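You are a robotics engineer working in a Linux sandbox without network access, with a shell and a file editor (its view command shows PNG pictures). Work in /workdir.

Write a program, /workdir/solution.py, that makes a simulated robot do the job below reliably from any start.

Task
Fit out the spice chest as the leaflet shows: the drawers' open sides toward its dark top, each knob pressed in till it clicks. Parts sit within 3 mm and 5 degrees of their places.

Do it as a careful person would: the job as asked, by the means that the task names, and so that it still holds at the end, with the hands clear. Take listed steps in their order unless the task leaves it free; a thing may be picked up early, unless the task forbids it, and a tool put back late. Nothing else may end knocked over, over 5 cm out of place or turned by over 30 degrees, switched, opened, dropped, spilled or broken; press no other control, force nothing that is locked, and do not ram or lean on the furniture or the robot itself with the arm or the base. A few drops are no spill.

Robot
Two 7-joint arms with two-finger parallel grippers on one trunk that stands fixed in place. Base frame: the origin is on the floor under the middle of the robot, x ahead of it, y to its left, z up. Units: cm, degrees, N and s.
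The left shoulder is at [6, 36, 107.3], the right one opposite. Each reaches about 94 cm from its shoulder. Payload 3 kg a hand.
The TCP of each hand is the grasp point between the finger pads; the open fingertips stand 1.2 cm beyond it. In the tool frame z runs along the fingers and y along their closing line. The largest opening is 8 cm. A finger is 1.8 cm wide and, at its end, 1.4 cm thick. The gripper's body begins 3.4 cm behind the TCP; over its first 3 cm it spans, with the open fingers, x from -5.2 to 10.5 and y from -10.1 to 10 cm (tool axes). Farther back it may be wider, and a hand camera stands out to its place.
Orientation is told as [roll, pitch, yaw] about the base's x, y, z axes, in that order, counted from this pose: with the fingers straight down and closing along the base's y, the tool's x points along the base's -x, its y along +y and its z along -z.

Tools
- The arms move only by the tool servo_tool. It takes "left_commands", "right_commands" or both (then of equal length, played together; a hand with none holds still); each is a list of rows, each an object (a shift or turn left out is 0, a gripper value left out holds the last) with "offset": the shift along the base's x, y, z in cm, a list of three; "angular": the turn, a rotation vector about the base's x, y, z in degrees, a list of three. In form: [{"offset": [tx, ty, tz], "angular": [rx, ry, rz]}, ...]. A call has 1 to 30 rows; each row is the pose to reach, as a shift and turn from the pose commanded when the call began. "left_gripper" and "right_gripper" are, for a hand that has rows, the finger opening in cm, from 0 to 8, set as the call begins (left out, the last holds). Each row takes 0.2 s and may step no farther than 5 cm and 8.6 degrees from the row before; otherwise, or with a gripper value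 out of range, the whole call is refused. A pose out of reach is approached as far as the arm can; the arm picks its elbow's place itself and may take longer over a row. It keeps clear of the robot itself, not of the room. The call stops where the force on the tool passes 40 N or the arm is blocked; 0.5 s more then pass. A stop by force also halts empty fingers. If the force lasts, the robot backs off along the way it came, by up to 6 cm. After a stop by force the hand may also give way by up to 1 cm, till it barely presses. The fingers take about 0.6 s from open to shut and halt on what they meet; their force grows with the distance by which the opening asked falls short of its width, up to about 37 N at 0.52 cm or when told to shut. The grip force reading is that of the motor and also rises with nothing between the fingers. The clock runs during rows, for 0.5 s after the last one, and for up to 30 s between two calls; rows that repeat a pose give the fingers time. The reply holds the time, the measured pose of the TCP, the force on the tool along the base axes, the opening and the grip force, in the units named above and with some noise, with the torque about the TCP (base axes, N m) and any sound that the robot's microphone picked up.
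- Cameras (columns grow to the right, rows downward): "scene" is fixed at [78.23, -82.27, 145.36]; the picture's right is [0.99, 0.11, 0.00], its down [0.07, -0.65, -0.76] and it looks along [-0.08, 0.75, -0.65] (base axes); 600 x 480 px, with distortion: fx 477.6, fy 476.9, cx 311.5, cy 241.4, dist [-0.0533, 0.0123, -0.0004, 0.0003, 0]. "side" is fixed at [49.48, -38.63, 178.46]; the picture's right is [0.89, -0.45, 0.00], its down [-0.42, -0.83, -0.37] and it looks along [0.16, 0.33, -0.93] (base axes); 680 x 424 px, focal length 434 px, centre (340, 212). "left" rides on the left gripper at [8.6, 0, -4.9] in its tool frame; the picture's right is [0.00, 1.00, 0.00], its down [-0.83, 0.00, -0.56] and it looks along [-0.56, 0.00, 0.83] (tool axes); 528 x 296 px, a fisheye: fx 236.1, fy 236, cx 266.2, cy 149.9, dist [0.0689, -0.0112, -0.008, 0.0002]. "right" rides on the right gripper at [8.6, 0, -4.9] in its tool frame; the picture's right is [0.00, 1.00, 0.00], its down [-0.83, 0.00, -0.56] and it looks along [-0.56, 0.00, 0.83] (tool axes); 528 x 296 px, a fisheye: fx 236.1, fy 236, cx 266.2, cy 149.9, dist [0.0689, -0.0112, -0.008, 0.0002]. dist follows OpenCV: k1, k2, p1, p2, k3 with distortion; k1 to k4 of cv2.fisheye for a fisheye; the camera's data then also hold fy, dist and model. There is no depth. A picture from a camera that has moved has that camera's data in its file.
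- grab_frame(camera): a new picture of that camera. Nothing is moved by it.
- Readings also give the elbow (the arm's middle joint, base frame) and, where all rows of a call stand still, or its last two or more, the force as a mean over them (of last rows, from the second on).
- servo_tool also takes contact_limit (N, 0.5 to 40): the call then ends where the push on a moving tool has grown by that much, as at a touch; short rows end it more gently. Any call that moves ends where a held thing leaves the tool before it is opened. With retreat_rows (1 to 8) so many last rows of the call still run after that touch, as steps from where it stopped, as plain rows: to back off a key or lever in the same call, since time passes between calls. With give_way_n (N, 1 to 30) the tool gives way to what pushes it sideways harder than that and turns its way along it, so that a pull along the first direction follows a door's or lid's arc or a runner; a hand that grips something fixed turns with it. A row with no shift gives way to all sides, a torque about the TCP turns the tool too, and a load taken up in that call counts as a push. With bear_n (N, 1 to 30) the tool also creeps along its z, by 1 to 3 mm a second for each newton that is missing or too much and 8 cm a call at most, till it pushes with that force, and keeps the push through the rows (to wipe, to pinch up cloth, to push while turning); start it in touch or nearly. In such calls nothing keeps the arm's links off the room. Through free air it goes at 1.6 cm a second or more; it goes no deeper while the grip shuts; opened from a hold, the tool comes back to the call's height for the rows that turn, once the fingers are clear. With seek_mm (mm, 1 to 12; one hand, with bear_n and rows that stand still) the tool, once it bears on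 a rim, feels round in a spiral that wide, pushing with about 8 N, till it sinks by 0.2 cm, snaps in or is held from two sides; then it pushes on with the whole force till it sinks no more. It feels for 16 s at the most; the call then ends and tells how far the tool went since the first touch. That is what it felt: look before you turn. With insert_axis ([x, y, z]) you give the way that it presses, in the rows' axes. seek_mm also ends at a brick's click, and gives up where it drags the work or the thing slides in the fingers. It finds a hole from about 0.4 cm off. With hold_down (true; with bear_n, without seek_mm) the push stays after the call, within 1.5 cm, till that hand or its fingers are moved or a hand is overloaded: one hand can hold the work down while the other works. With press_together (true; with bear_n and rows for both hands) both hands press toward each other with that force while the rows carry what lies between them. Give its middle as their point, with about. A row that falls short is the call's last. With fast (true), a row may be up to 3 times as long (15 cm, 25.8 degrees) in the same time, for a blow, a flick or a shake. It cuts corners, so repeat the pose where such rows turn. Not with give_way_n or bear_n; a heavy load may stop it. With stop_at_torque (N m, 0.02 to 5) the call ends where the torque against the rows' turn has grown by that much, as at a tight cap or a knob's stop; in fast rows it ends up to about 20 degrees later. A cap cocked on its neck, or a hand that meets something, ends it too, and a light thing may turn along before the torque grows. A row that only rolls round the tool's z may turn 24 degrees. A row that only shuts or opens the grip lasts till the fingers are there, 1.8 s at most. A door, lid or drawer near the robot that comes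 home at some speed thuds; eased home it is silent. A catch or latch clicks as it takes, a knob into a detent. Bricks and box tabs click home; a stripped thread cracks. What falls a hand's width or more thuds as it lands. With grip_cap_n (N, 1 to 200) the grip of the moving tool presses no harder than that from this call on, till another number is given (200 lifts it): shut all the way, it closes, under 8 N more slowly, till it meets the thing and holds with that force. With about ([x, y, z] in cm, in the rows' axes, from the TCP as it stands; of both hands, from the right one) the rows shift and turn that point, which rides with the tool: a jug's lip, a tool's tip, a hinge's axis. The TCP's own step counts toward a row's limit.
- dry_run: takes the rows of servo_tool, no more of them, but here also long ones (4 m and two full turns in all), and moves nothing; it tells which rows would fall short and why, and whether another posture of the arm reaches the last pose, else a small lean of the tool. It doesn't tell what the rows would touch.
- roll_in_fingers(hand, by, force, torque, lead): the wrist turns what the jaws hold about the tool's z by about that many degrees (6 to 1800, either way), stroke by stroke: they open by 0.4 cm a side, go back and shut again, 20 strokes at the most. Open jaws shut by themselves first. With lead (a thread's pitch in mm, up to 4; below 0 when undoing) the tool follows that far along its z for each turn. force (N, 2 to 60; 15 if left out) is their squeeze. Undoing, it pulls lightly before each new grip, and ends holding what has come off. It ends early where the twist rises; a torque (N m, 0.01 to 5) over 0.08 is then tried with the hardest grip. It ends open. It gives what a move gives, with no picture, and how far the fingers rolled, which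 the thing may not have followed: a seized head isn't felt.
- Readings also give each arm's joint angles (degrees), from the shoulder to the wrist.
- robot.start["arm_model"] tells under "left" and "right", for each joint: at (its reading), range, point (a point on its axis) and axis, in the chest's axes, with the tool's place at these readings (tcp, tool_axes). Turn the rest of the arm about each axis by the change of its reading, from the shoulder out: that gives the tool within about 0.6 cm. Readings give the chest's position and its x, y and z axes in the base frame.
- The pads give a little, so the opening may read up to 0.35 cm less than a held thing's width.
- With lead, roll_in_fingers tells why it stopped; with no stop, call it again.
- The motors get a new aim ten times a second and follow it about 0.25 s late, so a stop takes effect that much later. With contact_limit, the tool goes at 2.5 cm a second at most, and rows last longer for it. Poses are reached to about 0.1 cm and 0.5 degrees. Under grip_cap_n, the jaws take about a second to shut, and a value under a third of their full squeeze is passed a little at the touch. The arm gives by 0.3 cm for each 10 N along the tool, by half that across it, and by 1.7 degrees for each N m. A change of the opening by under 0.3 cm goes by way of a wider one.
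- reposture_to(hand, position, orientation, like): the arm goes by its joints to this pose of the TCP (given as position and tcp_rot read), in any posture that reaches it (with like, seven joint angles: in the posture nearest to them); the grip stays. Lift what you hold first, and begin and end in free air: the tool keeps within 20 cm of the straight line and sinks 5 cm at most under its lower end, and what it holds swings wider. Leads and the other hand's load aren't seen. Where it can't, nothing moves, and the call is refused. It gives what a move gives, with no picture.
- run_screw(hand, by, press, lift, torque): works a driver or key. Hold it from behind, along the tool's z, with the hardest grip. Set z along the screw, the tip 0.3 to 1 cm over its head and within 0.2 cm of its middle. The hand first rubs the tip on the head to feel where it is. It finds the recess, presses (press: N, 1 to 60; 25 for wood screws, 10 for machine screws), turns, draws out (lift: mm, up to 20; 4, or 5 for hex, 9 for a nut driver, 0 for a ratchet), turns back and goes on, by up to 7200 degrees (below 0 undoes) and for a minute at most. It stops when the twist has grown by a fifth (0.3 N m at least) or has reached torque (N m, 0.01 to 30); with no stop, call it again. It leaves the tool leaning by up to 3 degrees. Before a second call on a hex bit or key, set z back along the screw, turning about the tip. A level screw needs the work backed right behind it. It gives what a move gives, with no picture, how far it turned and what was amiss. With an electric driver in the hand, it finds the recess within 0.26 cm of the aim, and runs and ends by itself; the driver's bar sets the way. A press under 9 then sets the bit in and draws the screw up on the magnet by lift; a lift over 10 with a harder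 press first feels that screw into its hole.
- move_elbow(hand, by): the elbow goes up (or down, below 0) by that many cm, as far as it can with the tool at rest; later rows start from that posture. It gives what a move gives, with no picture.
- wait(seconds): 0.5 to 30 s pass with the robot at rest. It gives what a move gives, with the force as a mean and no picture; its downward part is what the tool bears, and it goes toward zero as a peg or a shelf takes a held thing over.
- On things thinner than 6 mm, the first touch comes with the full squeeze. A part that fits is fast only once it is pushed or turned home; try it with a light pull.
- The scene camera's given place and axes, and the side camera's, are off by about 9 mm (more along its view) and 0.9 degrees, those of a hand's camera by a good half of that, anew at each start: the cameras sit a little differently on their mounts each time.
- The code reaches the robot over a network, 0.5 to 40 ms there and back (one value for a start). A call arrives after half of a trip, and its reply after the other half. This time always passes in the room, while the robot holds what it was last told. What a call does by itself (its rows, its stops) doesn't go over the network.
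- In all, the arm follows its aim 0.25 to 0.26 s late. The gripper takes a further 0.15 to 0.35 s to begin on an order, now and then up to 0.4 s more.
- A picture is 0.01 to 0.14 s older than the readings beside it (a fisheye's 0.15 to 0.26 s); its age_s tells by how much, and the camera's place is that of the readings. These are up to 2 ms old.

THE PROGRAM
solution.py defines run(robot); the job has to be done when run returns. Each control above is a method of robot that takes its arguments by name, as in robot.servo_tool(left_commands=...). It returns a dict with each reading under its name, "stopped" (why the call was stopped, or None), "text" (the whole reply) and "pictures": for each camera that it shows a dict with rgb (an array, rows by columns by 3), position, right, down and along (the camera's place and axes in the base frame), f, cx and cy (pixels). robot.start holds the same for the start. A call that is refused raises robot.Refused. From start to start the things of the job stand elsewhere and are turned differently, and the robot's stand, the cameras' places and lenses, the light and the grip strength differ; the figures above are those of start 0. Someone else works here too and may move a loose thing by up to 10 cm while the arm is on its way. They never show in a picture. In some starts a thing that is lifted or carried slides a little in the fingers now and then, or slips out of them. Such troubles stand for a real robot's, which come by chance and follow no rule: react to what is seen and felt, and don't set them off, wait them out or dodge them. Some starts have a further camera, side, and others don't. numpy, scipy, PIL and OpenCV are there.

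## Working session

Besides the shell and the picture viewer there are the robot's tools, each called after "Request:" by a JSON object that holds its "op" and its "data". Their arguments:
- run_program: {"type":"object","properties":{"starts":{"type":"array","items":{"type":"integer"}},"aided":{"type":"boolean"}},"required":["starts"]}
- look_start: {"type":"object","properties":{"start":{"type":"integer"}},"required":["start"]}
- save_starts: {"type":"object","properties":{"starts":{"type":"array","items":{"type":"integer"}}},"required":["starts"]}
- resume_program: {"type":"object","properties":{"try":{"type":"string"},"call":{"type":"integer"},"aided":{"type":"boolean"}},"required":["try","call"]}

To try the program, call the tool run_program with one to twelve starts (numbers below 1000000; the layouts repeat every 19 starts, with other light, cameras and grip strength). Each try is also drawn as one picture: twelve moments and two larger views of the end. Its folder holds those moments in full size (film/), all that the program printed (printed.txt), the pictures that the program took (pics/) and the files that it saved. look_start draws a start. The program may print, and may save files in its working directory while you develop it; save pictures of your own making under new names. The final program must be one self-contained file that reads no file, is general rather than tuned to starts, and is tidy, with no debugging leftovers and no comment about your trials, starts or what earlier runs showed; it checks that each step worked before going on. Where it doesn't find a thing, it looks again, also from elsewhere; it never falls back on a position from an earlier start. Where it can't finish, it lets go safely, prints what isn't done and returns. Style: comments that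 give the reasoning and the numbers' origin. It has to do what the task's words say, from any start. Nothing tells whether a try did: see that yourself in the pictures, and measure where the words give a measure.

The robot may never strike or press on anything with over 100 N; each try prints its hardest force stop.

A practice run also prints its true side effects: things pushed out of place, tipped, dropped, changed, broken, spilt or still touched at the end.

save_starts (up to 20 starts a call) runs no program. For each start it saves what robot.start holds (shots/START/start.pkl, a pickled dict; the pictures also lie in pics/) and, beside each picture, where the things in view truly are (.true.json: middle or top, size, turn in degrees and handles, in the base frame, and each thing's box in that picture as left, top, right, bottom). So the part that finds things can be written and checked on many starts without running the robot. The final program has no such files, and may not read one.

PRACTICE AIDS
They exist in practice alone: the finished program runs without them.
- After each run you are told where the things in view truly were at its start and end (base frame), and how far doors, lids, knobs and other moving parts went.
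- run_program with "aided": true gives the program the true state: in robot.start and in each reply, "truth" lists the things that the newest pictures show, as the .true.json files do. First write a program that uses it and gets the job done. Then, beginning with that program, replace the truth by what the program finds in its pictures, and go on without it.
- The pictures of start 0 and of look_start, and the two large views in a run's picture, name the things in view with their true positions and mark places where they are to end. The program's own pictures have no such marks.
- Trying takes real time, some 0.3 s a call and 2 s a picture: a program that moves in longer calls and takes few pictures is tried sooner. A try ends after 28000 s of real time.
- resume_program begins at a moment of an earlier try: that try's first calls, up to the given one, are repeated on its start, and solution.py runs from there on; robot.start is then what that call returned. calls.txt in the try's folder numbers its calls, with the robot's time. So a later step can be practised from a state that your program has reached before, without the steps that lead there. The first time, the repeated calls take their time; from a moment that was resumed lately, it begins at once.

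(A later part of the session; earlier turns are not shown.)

Request:
{"op": "run_program", "data": {"starts": [109,110,111,112,113,114,115,116,117,118]}}

```text
start 109: the program ran to its end; ended at 1535 s after 867 calls; force stops 1, the hardest at 40 N; side effects: none; picture: runs/027_start109/film.png
truly, at the start (base frame, cm): spice chest case middle [69.3, -3.1, 78.1], turned 88.0 degrees; one-groove shelf middle [87.4, 25.7, 78.2], turned -86.0 degrees; two-groove shelf middle [81.5, 25.3, 78.2], turned -86.0 degrees; divider middle [75.3, 28.2, 78.2], turned -86.0 degrees; divider middle [75.7, 21.6, 78.2], turned -86.0 degrees; wide drawer middle [70.7, -20.4, 77.5], turned 164.0 degrees; small drawer middle [67.4, -30.5, 77.5], turned 73.0 degrees; small drawer middle [86.1, -7.7, 77.5], turned -21.0 degrees; small drawer middle [77.2, -41.5, 77.5], turned 66.0 degrees; small drawer middle [95.8, -29.6, 77.5], turned 115.0 degrees; drawer knob middle [76.4, 43.4, 75.5], turned -154.0 degrees; drawer knob middle [61.1, 9.9, 75.5], turned -80.0 degrees; drawer knob middle [56.1, 17.2, 75.5], turned 102.0 degrees; drawer knob middle [74.0, 15.2, 75.5], turned 32.0 degrees; drawer knob middle [83.3, 38.9, 75.5], turned 22.0 degrees; knob rack middle [63.0, 25.5, 74.9], turned -90.0 degrees
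truly, at the end (base frame, cm): spice chest case middle [68.1, -1.5, 78.1], turned 80.0 degrees; one-groove shelf middle [70.8, -2.0, 78.1], turned 80.0 degrees; two-groove shelf middle [65.5, -1.0, 78.1], turned -100.0 degrees; divider middle [62.9, -0.5, 78.1], turned -9.0 degrees; divider middle [68.2, -1.5, 78.1], turned 170.0 degrees; wide drawer middle [73.5, -2.5, 78.1], turned 80.0 degrees; small drawer middle [67.5, -5.3, 78.1], turned 80.0 degrees; small drawer middle [63.6, 3.3, 78.1], turned 80.0 degrees; small drawer middle [68.9, 2.3, 78.1], turned 80.0 degrees; small drawer middle [62.2, -4.5, 78.1], turned 81.0 degrees; drawer knob middle [62.2, -4.5, 82.2], turned 129.0 degrees; drawer knob middle [64.9, 14.2, 74.8], turned 97.0 degrees; drawer knob middle [63.6, 3.3, 82.2], turned -157.0 degrees; drawer knob middle [67.5, -5.3, 82.2], turned 121.0 degrees; drawer knob middle [73.5, -2.5, 82.2], turned -42.0 degrees; knob rack middle [63.0, 28.3, 74.9], turned -81.0 degrees
Trouble: the knob does not go in.
Trouble: no grip gets the knob to its place.
Trouble: no grip gets the knob to its place.
Trouble: no grip gets the knob to its place.
Trouble: no grip gets the knob to its place.
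Trouble: no grip gets the knob to its place.
Trouble: no grip gets the knob to its place.
Trouble: no grip gets the knob to its place.
Trouble: no grip gets the knob to its place.
Not fitted: knob.

start 110: the program ran to its end; ended at 1108 s after 764 calls; force stops 0; side effects: none; picture: runs/027_start110/film.png
truly, at the start (base frame, cm): spice chest case middle [78.8, 2.9, 78.1], turned 178.0 degrees; one-groove shelf middle [87.0, 26.9, 78.2], turned -105.0 degrees; two-groove shelf middle [81.2, 28.5, 78.2], turned -105.0 degrees; divider middle [76.3, 33.3, 78.2], turned -105.0 degrees; divider middle [74.5, 26.9, 78.2], turned -105.0 degrees; wide drawer middle [61.3, -30.9, 77.5], turned -73.0 degrees; small drawer middle [74.7, -25.7, 77.5], turned 99.0 degrees; small drawer middle [65.6, -14.1, 77.5], turned 78.0 degrees; small drawer middle [83.9, -18.8, 77.5], turned 70.0 degrees; small drawer middle [74.6, -46.9, 77.5], turned -6.0 degrees; drawer knob middle [60.8, 11.8, 75.5], turned -107.0 degrees; drawer knob middle [57.3, -8.6, 75.5], turned -29.0 degrees; drawer knob middle [89.2, 16.0, 75.5], turned 96.0 degrees; drawer knob middle [65.1, -5.4, 75.5], turned 105.0 degrees; drawer knob middle [63.6, 0.8, 75.5], turned -173.0 degrees; knob rack middle [63.0, 25.5, 74.9], turned -90.0 degrees
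truly, at the end (base frame, cm): spice chest case middle [71.6, -1.8, 78.1], turned 178.0 degrees; one-groove shelf middle [71.7, 0.9, 78.1], turned 178.0 degrees; two-groove shelf middle [71.4, -4.5, 78.1], turned -2.0 degrees; divider middle [71.4, -7.2, 78.1], turned -92.0 degrees; divider middle [71.6, -1.8, 78.1], turned -92.0 degrees; wide drawer middle [71.8, 3.5, 78.1], turned 178.0 degrees; small drawer middle [75.4, -1.9, 78.1], turned 178.0 degrees; small drawer middle [67.7, -1.7, 78.1], turned 178.0 degrees; small drawer middle [67.5, -7.1, 78.1], turned 178.0 degrees; small drawer middle [75.3, -7.4, 78.1], turned 178.0 degrees; drawer knob middle [67.5, -7.1, 82.2], turned -135.0 degrees; drawer knob middle [71.8, 3.5, 82.2], turned -89.0 degrees; drawer knob middle [75.3, -7.4, 82.2], turned -1.0 degrees; drawer knob middle [75.4, -1.9, 82.2], turned 135.0 degrees; drawer knob middle [67.7, -1.7, 82.2], turned 138.0 degrees; knob rack middle [63.0, 25.5, 74.9], turned -90.0 degrees
Trouble: the fingers did not get the small drawer.
The chest is fitted out.

start 111: the program ran to its end; ended at 984 s after 675 calls; force stops 0; side effects: none; picture: runs/027_start111/film.png
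truly, at the start (base frame, cm): spice chest case middle [80.2, -9.4, 78.1], turned -3.0 degrees; one-groove shelf middle [85.0, 20.5, 78.2], turned -90.0 degrees; two-groove shelf middle [79.0, 20.5, 78.2], turned -90.0 degrees; divider middle [73.0, 23.8, 78.2], turned -90.0 degrees; divider middle [73.0, 17.2, 78.2], turned -90.0 degrees; wide drawer middle [63.2, -36.7, 77.5], turned -100.0 degrees; small drawer middle [64.7, -15.4, 77.5], turned -85.0 degrees; small drawer middle [89.1, -41.7, 77.5], turned -48.0 degrees; small drawer middle [75.0, -38.0, 77.5], turned -104.0 degrees; small drawer middle [75.9, -25.2, 77.5], turned -20.0 degrees; drawer knob middle [66.2, 4.9, 75.5], turned -172.0 degrees; drawer knob middle [70.8, 5.4, 75.5], turned -107.0 degrees; drawer knob middle [59.1, 34.1, 75.5], turned -59.0 degrees; drawer knob middle [93.3, 29.6, 75.5], turned -72.0 degrees; drawer knob middle [80.7, 9.0, 75.5], turned -19.0 degrees; knob rack middle [63.0, 20.5, 74.9], turned -90.0 degrees
truly, at the end (base frame, cm): spice chest case middle [70.2, -8.2, 78.1], turned -3.0 degrees; one-groove shelf middle [70.1, -10.9, 78.1], turned -3.0 degrees; two-groove shelf middle [70.4, -5.5, 78.1], turned 177.0 degrees; divider middle [70.5, -2.8, 78.1], turned -93.0 degrees; divider middle [70.3, -8.2, 78.1], turned -93.0 degrees; wide drawer middle [69.9, -13.6, 78.1], turned -3.0 degrees; small drawer middle [66.4, -8.0, 78.1], turned -3.0 degrees; small drawer middle [74.5, -3.1, 78.1], turned -3.0 degrees; small drawer middle [74.2, -8.5, 78.1], turned -3.0 degrees; small drawer middle [66.6, -2.6, 78.1], turned -3.0 degrees; drawer knob middle [66.4, -8.0, 82.2], turned 39.0 degrees; drawer knob middle [69.9, -13.6, 82.2], turned -17.0 degrees;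 drawer knob middle [66.6, -2.6, 82.2], turned -142.0 degrees; drawer knob middle [74.2, -8.5, 82.2], turned 177.0 degrees; drawer knob middle [74.5, -3.1, 82.2], turned -7.0 degrees; knob rack middle [63.0, 20.5, 74.9], turned -90.0 degrees
The chest is fitted out.

start 112: the program ran to its end; ended at 1056 s after 722 calls; force stops 0; side effects: none; picture: runs/027_start112/film.png
truly, at the start (base frame, cm): spice chest case middle [75.6, 1.9, 78.1], turned 92.0 degrees; one-groove shelf middle [88.8, 27.8, 78.2], turned -95.0 degrees; two-groove shelf middle [82.9, 28.4, 78.2], turned -95.0 degrees; divider middle [77.2, 32.2, 78.2], turned -95.0 degrees; divider middle [76.6, 25.7, 78.2], turned -95.0 degrees; wide drawer middle [62.9, -24.4, 77.5], turned -96.0 degrees; small drawer middle [76.3, -14.1, 77.5], turned 132.0 degrees; small drawer middle [65.7, -38.0, 77.5], turned -167.0 degrees; small drawer middle [73.8, -32.0, 77.5], turned -86.0 degrees; small drawer middle [89.4, -28.9, 77.5], turned -112.0 degrees; drawer knob middle [67.1, 39.7, 75.5], turned -62.0 degrees; drawer knob middle [56.7, 36.5, 75.5], turned -178.0 degrees; drawer knob middle [61.6, 7.3, 75.5], turned -127.0 degrees; drawer knob middle [58.6, 42.2, 75.5], turned -100.0 degrees; drawer knob middle [59.6, -9.3, 75.5], turned 1.0 degrees; knob rack middle [63.0, 25.5, 74.9], turned -90.0 degrees
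truly, at the end (base frame, cm): spice chest case middle [69.8, 2.0, 78.1], turned 92.0 degrees; one-groove shelf middle [72.5, 2.1, 78.1], turned 92.0 degrees; two-groove shelf middle [67.2, 1.9, 78.1], turned -88.0 degrees; divider middle [69.8, 2.0, 78.1], turned 2.0 degrees; divider middle [64.5, 1.9, 78.1], turned 2.0 degrees; wide drawer middle [75.3, 2.2, 78.1], turned 92.0 degrees; small drawer middle [69.9, -1.9, 78.1], turned 92.0 degrees; small drawer middle [64.6, -2.1, 78.1], turned 92.0 degrees; small drawer middle [69.8, 5.9, 78.1], turned 92.0 degrees; small drawer middle [64.3, 5.7, 78.1], turned 92.0 degrees; drawer knob middle [75.3, 2.2, 82.2], turned -154.0 degrees; drawer knob middle [64.3, 5.7, 82.2], turned 132.0 degrees; drawer knob middle [69.9, -1.9, 82.2], turned 127.0 degrees; drawer knob middle [64.6, -2.1, 82.2], turned -174.0 degrees; drawer knob middle [69.8, 5.9, 82.2], turned -49.0 degrees; knob rack middle [63.0, 25.5, 74.9], turned -90.0 degrees
Trouble: the wide drawer slipped out of the fingers.
Trouble: the knob slipped out of the fingers.
The chest is fitted out.

start 113: the program ran to its end; ended at 2357 s after 1372 calls; force stops 0; side effects: none; picture: runs/027_start113/film.png
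truly, at the start (base frame, cm): spice chest case middle [79.0, 10.3, 78.1], turned -119.0 degrees; one-groove shelf middle [84.5, 38.1, 78.2], turned -92.0 degrees; two-groove shelf middle [78.5, 38.3, 78.2], turned -92.0 degrees; divider middle [72.6, 41.8, 78.2], turned -92.0 degrees; divider middle [72.4, 35.2, 78.2], turned -92.0 degrees; wide drawer middle [59.6, 15.5, 77.5], turned -98.0 degrees; small drawer middle [73.2, -26.2, 77.5], turned -75.0 degrees; small drawer middle [86.3, -24.6, 77.5], turned -71.0 degrees; small drawer middle [84.3, -9.0, 77.5], turned -16.0 degrees; small drawer middle [67.0, -7.6, 77.5], turned 176.0 degrees; drawer knob middle [67.9, 26.9, 75.5], turned -85.0 degrees; drawer knob middle [90.8, 30.1, 75.5], turned 171.0 degrees; drawer knob middle [57.1, 30.7, 75.5], turned 138.0 degrees; drawer knob middle [55.7, 34.6, 75.5], turned 175.0 degrees; drawer knob middle [56.5, 46.0, 75.5], turned 35.0 degrees; knob rack middle [63.0, 35.5, 74.9], turned -90.0 degrees
truly, at the end (base frame, cm): spice chest case middle [74.0, -11.3, 78.1], turned -121.0 degrees; one-groove shelf middle [71.7, -9.9, 78.1], turned -121.0 degrees; two-groove shelf middle [76.3, -12.7, 78.1], turned -121.0 degrees; divider middle [78.6, -14.1, 78.1], turned -31.0 degrees; divider middle [74.0, -11.3, 78.1], turned -31.0 degrees; wide drawer middle [69.3, -8.6, 78.1], turned -121.0 degrees; small drawer middle [76.0, -7.9, 78.1], turned -121.0 degrees; small drawer middle [80.6, -10.7, 78.1], turned -121.0 degrees; small drawer middle [76.6, -17.5, 78.1], turned -121.0 degrees; small drawer middle [72.0, -14.7, 78.1], turned -121.0 degrees; drawer knob middle [72.0, -14.7, 82.2], turned -124.0 degrees; drawer knob middle [90.3, 4.3, 75.5], turned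 117.0 degrees; drawer knob middle [76.0, -7.9, 82.2], turned 82.0 degrees; drawer knob middle [80.6, -10.7, 82.2], turned -146.0 degrees; drawer knob middle [69.3, -8.6, 82.2], turned 102.0 degrees; knob rack middle [63.0, 35.5, 74.9], turned -90.0 degrees
Trouble: the case is not where it was.
Trouble: the lower shelf slipped out of the fingers.
Trouble: the divider slipped out of the fingers.
Trouble: the knob slipped out of the fingers.
Not fitted: knob.

start 114: the program ran to its end; ended at 973 s after 666 calls; force stops 0; side effects: none; picture: runs/027_start114/film.png
truly, at the start (base frame, cm): spice chest case middle [80.1, -10.1, 78.1], turned 95.0 degrees; one-groove shelf middle [82.4, 23.2, 78.2], turned -90.0 degrees; two-groove shelf middle [76.4, 23.1, 78.2], turned -90.0 degrees; divider middle [70.4, 26.4, 78.2], turned -90.0 degrees; divider middle [70.4, 19.8, 78.2], turned -90.0 degrees; wide drawer middle [59.5, -34.0, 77.5], turned 73.0 degrees; small drawer middle [61.0, -18.3, 77.5], turned 1.0 degrees; small drawer middle [82.4, -45.1, 77.5], turned -171.0 degrees; small drawer middle [59.9, -1.0, 77.5], turned 84.0 degrees; small drawer middle [77.2, -29.3, 77.5], turned 60.0 degrees; drawer knob middle [77.7, 6.0, 75.5], turned -40.0 degrees; drawer knob middle [85.4, 34.2, 75.5], turned -104.0 degrees; drawer knob middle [57.3, 21.3, 75.5], turned -143.0 degrees; drawer knob middle [70.8, 5.1, 75.5], turned 107.0 degrees; drawer knob middle [85.6, 11.9, 75.5], turned 97.0 degrees; knob rack middle [63.0, 20.5, 74.9], turned -90.0 degrees
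truly, at the end (base frame, cm): spice chest case middle [68.2, -10.1, 78.1], turned 95.0 degrees; one-groove shelf middle [70.9, -9.9, 78.1], turned 95.0 degrees; two-groove shelf middle [65.5, -10.4, 78.1], turned -85.0 degrees; divider middle [62.8, -10.6, 78.1], turned 5.0 degrees; divider middle [68.2, -10.1, 78.1], turned -175.0 degrees; wide drawer middle [73.6, -9.6, 78.1], turned 95.0 degrees; small drawer middle [67.9, -6.3, 78.1], turned 95.0 degrees; small drawer middle [63.2, -14.5, 78.1], turned 95.0 degrees; small drawer middle [68.6, -14.1, 78.1], turned 95.0 degrees; small drawer middle [62.4, -6.8, 78.1], turned 95.0 degrees; drawer knob middle [63.2, -14.5, 82.2], turned -73.0 degrees; drawer knob middle [62.4, -6.8, 82.2], turned 139.0 degrees; drawer knob middle [67.9, -6.3, 82.2], turned -117.0 degrees; drawer knob middle [68.6, -14.1, 82.2], turned 154.0 degrees; drawer knob middle [73.6, -9.6, 82.2], turned 44.0 degrees; knob rack middle [63.0, 20.5, 74.9], turned -90.0 degrees
Trouble: the knob is not where it was.
The chest is fitted out.

start 115: the program ran to its end; ended at 841 s after 569 calls; force stops 0; side effects: none; picture: runs/027_start115/film.png
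truly, at the start (base frame, cm): spice chest case middle [76.7, -1.4, 78.1], turned 140.0 degrees; one-groove shelf middle [85.0, 22.2, 78.2], turned -90.0 degrees; two-groove shelf middle [79.0, 22.1, 78.2], turned -90.0 degrees; divider middle [73.0, 25.4, 78.2], turned -90.0 degrees; divider middle [73.0, 18.8, 78.2], turned -90.0 degrees; wide drawer middle [65.4, -34.5, 77.5], turned 91.0 degrees; small drawer middle [61.1, -20.7, 77.5], turned 171.0 degrees; small drawer middle [77.2, -21.1, 77.5], turned 107.0 degrees; small drawer middle [79.7, -34.2, 77.5], turned 46.0 degrees; small drawer middle [90.2, -26.5, 77.5], turned -59.0 degrees; drawer knob middle [57.9, 23.9, 75.5], turned 172.0 degrees; drawer knob middle [67.6, 15.6, 75.5], turned 72.0 degrees; drawer knob middle [64.6, 41.5, 75.5], turned -45.0 degrees; drawer knob middle [67.6, 26.1, 75.5], turned 6.0 degrees; drawer knob middle [72.9, 35.3, 75.5], turned 134.0 degrees; knob rack middle [63.0, 25.5, 74.9], turned -90.0 degrees
truly, at the end (base frame, cm): spice chest case middle [71.7, -1.4, 78.1], turned 141.0 degrees; one-groove shelf middle [73.4, 0.6, 78.1], turned 141.0 degrees; two-groove shelf middle [70.0, -3.6, 78.1], turned -39.0 degrees; divider middle [71.7, -1.4, 78.1], turned -129.0 degrees; divider middle [68.3, -5.6, 78.1], turned -129.0 degrees; wide drawer middle [75.1, 2.7, 78.1], turned 141.0 degrees; small drawer middle [68.7, 1.0, 78.1], turned 141.0 degrees; small drawer middle [65.3, -3.1, 78.1], turned 141.0 degrees; small drawer middle [74.7, -3.9, 78.1], turned 141.0 degrees; small drawer middle [71.3, -8.1, 78.1], turned 141.0 degrees; drawer knob middle [74.7, -3.9, 82.2], turned 15.0 degrees; drawer knob middle [71.3, -8.1, 82.2], turned 120.0 degrees; drawer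 knob middle [68.7, 1.0, 82.2], turned -92.0 degrees; drawer knob middle [65.3, -3.1, 82.2], turned -91.0 degrees; drawer knob middle [75.1, 2.7, 82.2], turned 140.0 degrees; knob rack middle [63.0, 25.5, 74.9], turned -90.0 degrees
The chest is fitted out.

start 116: the program ran to its end; ended at 912 s after 625 calls; force stops 0; side effects: none; picture: runs/027_start116/film.png
truly, at the start (base frame, cm): spice chest case middle [75.0, -0.5, 78.1], turned 90.0 degrees; one-groove shelf middle [89.1, 23.9, 78.2], turned -94.0 degrees; two-groove shelf middle [83.1, 24.3, 78.2], turned -94.0 degrees; divider middle [77.3, 28.0, 78.2], turned -94.0 degrees; divider middle [76.9, 21.4, 78.2], turned -94.0 degrees; wide drawer middle [58.0, -14.5, 77.5], turned 86.0 degrees; small drawer middle [72.0, -42.2, 77.5], turned 115.0 degrees; small drawer middle [71.9, -26.4, 77.5], turned -42.0 degrees; small drawer middle [81.2, -16.3, 77.5], turned 133.0 degrees; small drawer middle [83.4, -26.7, 77.5], turned 164.0 degrees; drawer knob middle [76.2, 13.0, 75.5], turned -113.0 degrees; drawer knob middle [55.3, 30.3, 75.5], turned 52.0 degrees; drawer knob middle [82.4, 36.1, 75.5], turned -82.0 degrees; drawer knob middle [74.4, 35.2, 75.5], turned 144.0 degrees; drawer knob middle [68.5, 42.3, 75.5], turned 58.0 degrees; knob rack middle [63.0, 25.5, 74.9], turned -90.0 degrees
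truly, at the end (base frame, cm): spice chest case middle [70.9, -0.6, 78.1], turned 90.0 degrees; one-groove shelf middle [73.6, -0.6, 78.1], turned 90.0 degrees; two-groove shelf middle [68.2, -0.6, 78.1], turned -90.0 degrees; divider middle [65.5, -0.6, 78.1], turned 180.0 degrees; divider middle [71.0, -0.6, 78.1], turned 0.0 degrees; wide drawer middle [76.3, -0.7, 78.1], turned 90.0 degrees; small drawer middle [65.5, 3.3, 78.1], turned 90.0 degrees; small drawer middle [71.0, 3.2, 78.1], turned 90.0 degrees; small drawer middle [70.9, -4.6, 78.1], turned 90.0 degrees; small drawer middle [65.5, -4.6, 78.1], turned 90.0 degrees; drawer knob middle [76.3, -0.7, 82.2], turned -57.0 degrees; drawer knob middle [71.0, 3.2, 82.2], turned 153.0 degrees; drawer knob middle [70.9, -4.6, 82.2], turned -154.0 degrees; drawer knob middle [65.5, -4.6, 82.2], turned 94.0 degrees; drawer knob middle [65.5, 3.3, 82.2], turned -16.0 degrees; knob rack middle [63.0, 25.5, 74.9], turned -90.0 degrees
The chest is fitted out.

start 117: the program ran to its end; ended at 1024 s after 686 calls; force stops 0; side effects: none; picture: runs/027_start117/film.png
truly, at the start (base frame, cm): spice chest case middle [82.9, 9.8, 78.1], turned 87.0 degrees; one-groove shelf middle [89.6, 33.8, 78.2], turned -94.0 degrees; two-groove shelf middle [83.6, 34.3, 78.2], turned -94.0 degrees; divider middle [77.9, 38.0, 78.2], turned -94.0 degrees; divider middle [77.4, 31.4, 78.2], turned -94.0 degrees; wide drawer middle [67.1, -25.2, 77.5], turned -84.0 degrees; small drawer middle [89.7, -30.2, 77.5], turned -47.0 degrees; small drawer middle [77.9, -24.6, 77.5], turned -163.0 degrees; small drawer middle [88.1, -12.8, 77.5], turned 157.0 degrees; small drawer middle [74.6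, -12.6, 77.5], turned -13.0 degrees; drawer knob middle [69.4, 14.8, 75.5], turned 106.0 degrees; drawer knob middle [83.4, 46.4, 75.5], turned 171.0 degrees; drawer knob middle [78.4, 45.7, 75.5], turned -82.0 degrees; drawer knob middle [64.5, 12.3, 75.5], turned -151.0 degrees; drawer knob middle [64.0, 18.0, 75.5], turned 42.0 degrees
truly, at the end (base frame, cm): spice chest case middle [71.9, -3.2, 78.1], turned 88.0 degrees; one-groove shelf middle [74.6, -3.4, 78.1], turned 87.0 degrees; two-groove shelf middle [69.3, -3.1, 78.1], turned -92.0 degrees; divider middle [66.6, -3.0, 78.1], turned -2.0 degrees; divider middle [71.9, -3.3, 78.1], turned -3.0 degrees; wide drawer middle [77.3, -3.5, 78.1], turned 88.0 degrees; small drawer middle [71.8, -7.3, 78.1], turned 88.0 degrees; small drawer middle [72.2, 0.6, 78.1], turned 87.0 degrees; small drawer middle [66.8, 1.0, 78.1], turned 87.0 degrees; small drawer middle [66.4, -7.0, 78.1], turned 88.0 degrees; drawer knob middle [66.8, 1.0, 82.2], turned 46.0 degrees; drawer knob middle [71.8, -7.3, 82.2], turned -150.0 degrees; drawer knob middle [72.2, 0.6, 82.2], turned -84.0 degrees; drawer knob middle [77.3, -3.5, 82.2], turned -139.0 degrees; drawer knob middle [66.4, -7.0, 82.2], turned -12.0 degrees; knob rack middle [68.0, 35.5, 74.9], turned -90.0 degrees
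Trouble: the divider is not where it was.
The chest is fitted out.

start 118: the program ran to its end; ended at 873 s after 606 calls; force stops 0; side effects: none; picture: runs/027_start118/film.png
truly, at the start (base frame, cm): spice chest case middle [67.5, -6.9, 78.1], turned 93.0 degrees; one-groove shelf middle [89.4, 22.8, 78.2], turned -95.0 degrees; two-groove shelf middle [83.5, 23.3, 78.2], turned -95.0 degrees; divider middle [77.8, 27.1, 78.2], turned -95.0 degrees; divider middle [77.2, 20.6, 78.2], turned -95.0 degrees; wide drawer middle [61.6, -34.5, 77.5], turned -73.0 degrees; small drawer middle [77.4, -25.1, 77.5], turned 120.0 degrees; small drawer middle [79.2, -40.5, 77.5], turned 92.0 degrees; small drawer middle [82.7, -2.8, 77.5], turned 90.0 degrees; small drawer middle [88.4, -38.1, 77.5], turned 22.0 degrees; drawer knob middle [82.6, 39.0, 75.5], turned 5.0 degrees; drawer knob middle [56.5, 20.6, 75.5], turned -56.0 degrees; drawer knob middle [64.4, 37.3, 75.5], turned 39.0 degrees; drawer knob middle [57.5, 28.9, 75.5], turned -22.0 degrees; drawer knob middle [72.8, 9.4, 75.5], turned 115.0 degrees; knob rack middle [63.0, 20.5, 74.9], turned -90.0 degrees
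truly, at the end (base frame, cm): spice chest case middle [67.5, -6.9, 78.1], turned 93.0 degrees; one-groove shelf middle [70.2, -6.8, 78.1], turned 93.0 degrees; two-groove shelf middle [64.8, -7.0, 78.1], turned -87.0 degrees; divider middle [67.5, -6.9, 78.1], turned -177.0 degrees; divider middle [62.1, -7.2, 78.1], turned -177.0 degrees; wide drawer middle [72.9, -6.6, 78.1], turned 93.0 degrees; small drawer middle [67.3, -2.9, 78.1], turned 92.0 degrees; small drawer middle [67.8, -10.8, 78.1], turned 93.0 degrees; small drawer middle [62.4, -11.1, 78.1], turned 93.0 degrees; small drawer middle [61.9, -3.3, 78.1], turned 93.0 degrees; drawer knob middle [61.9, -3.3, 82.2], turned -43.0 degrees; drawer knob middle [62.4, -11.1, 82.2], turned -100.0 degrees; drawer knob middle [67.3, -2.9, 82.2], turned -11.0 degrees; drawer knob middle [72.9, -6.6, 82.2], turned 54.0 degrees; drawer knob middle [67.8, -10.8, 82.2], turned 35.0 degrees; knob rack middle [63.0, 20.5, 74.9], turned -90.0 degrees
The chest is fitted out.
```

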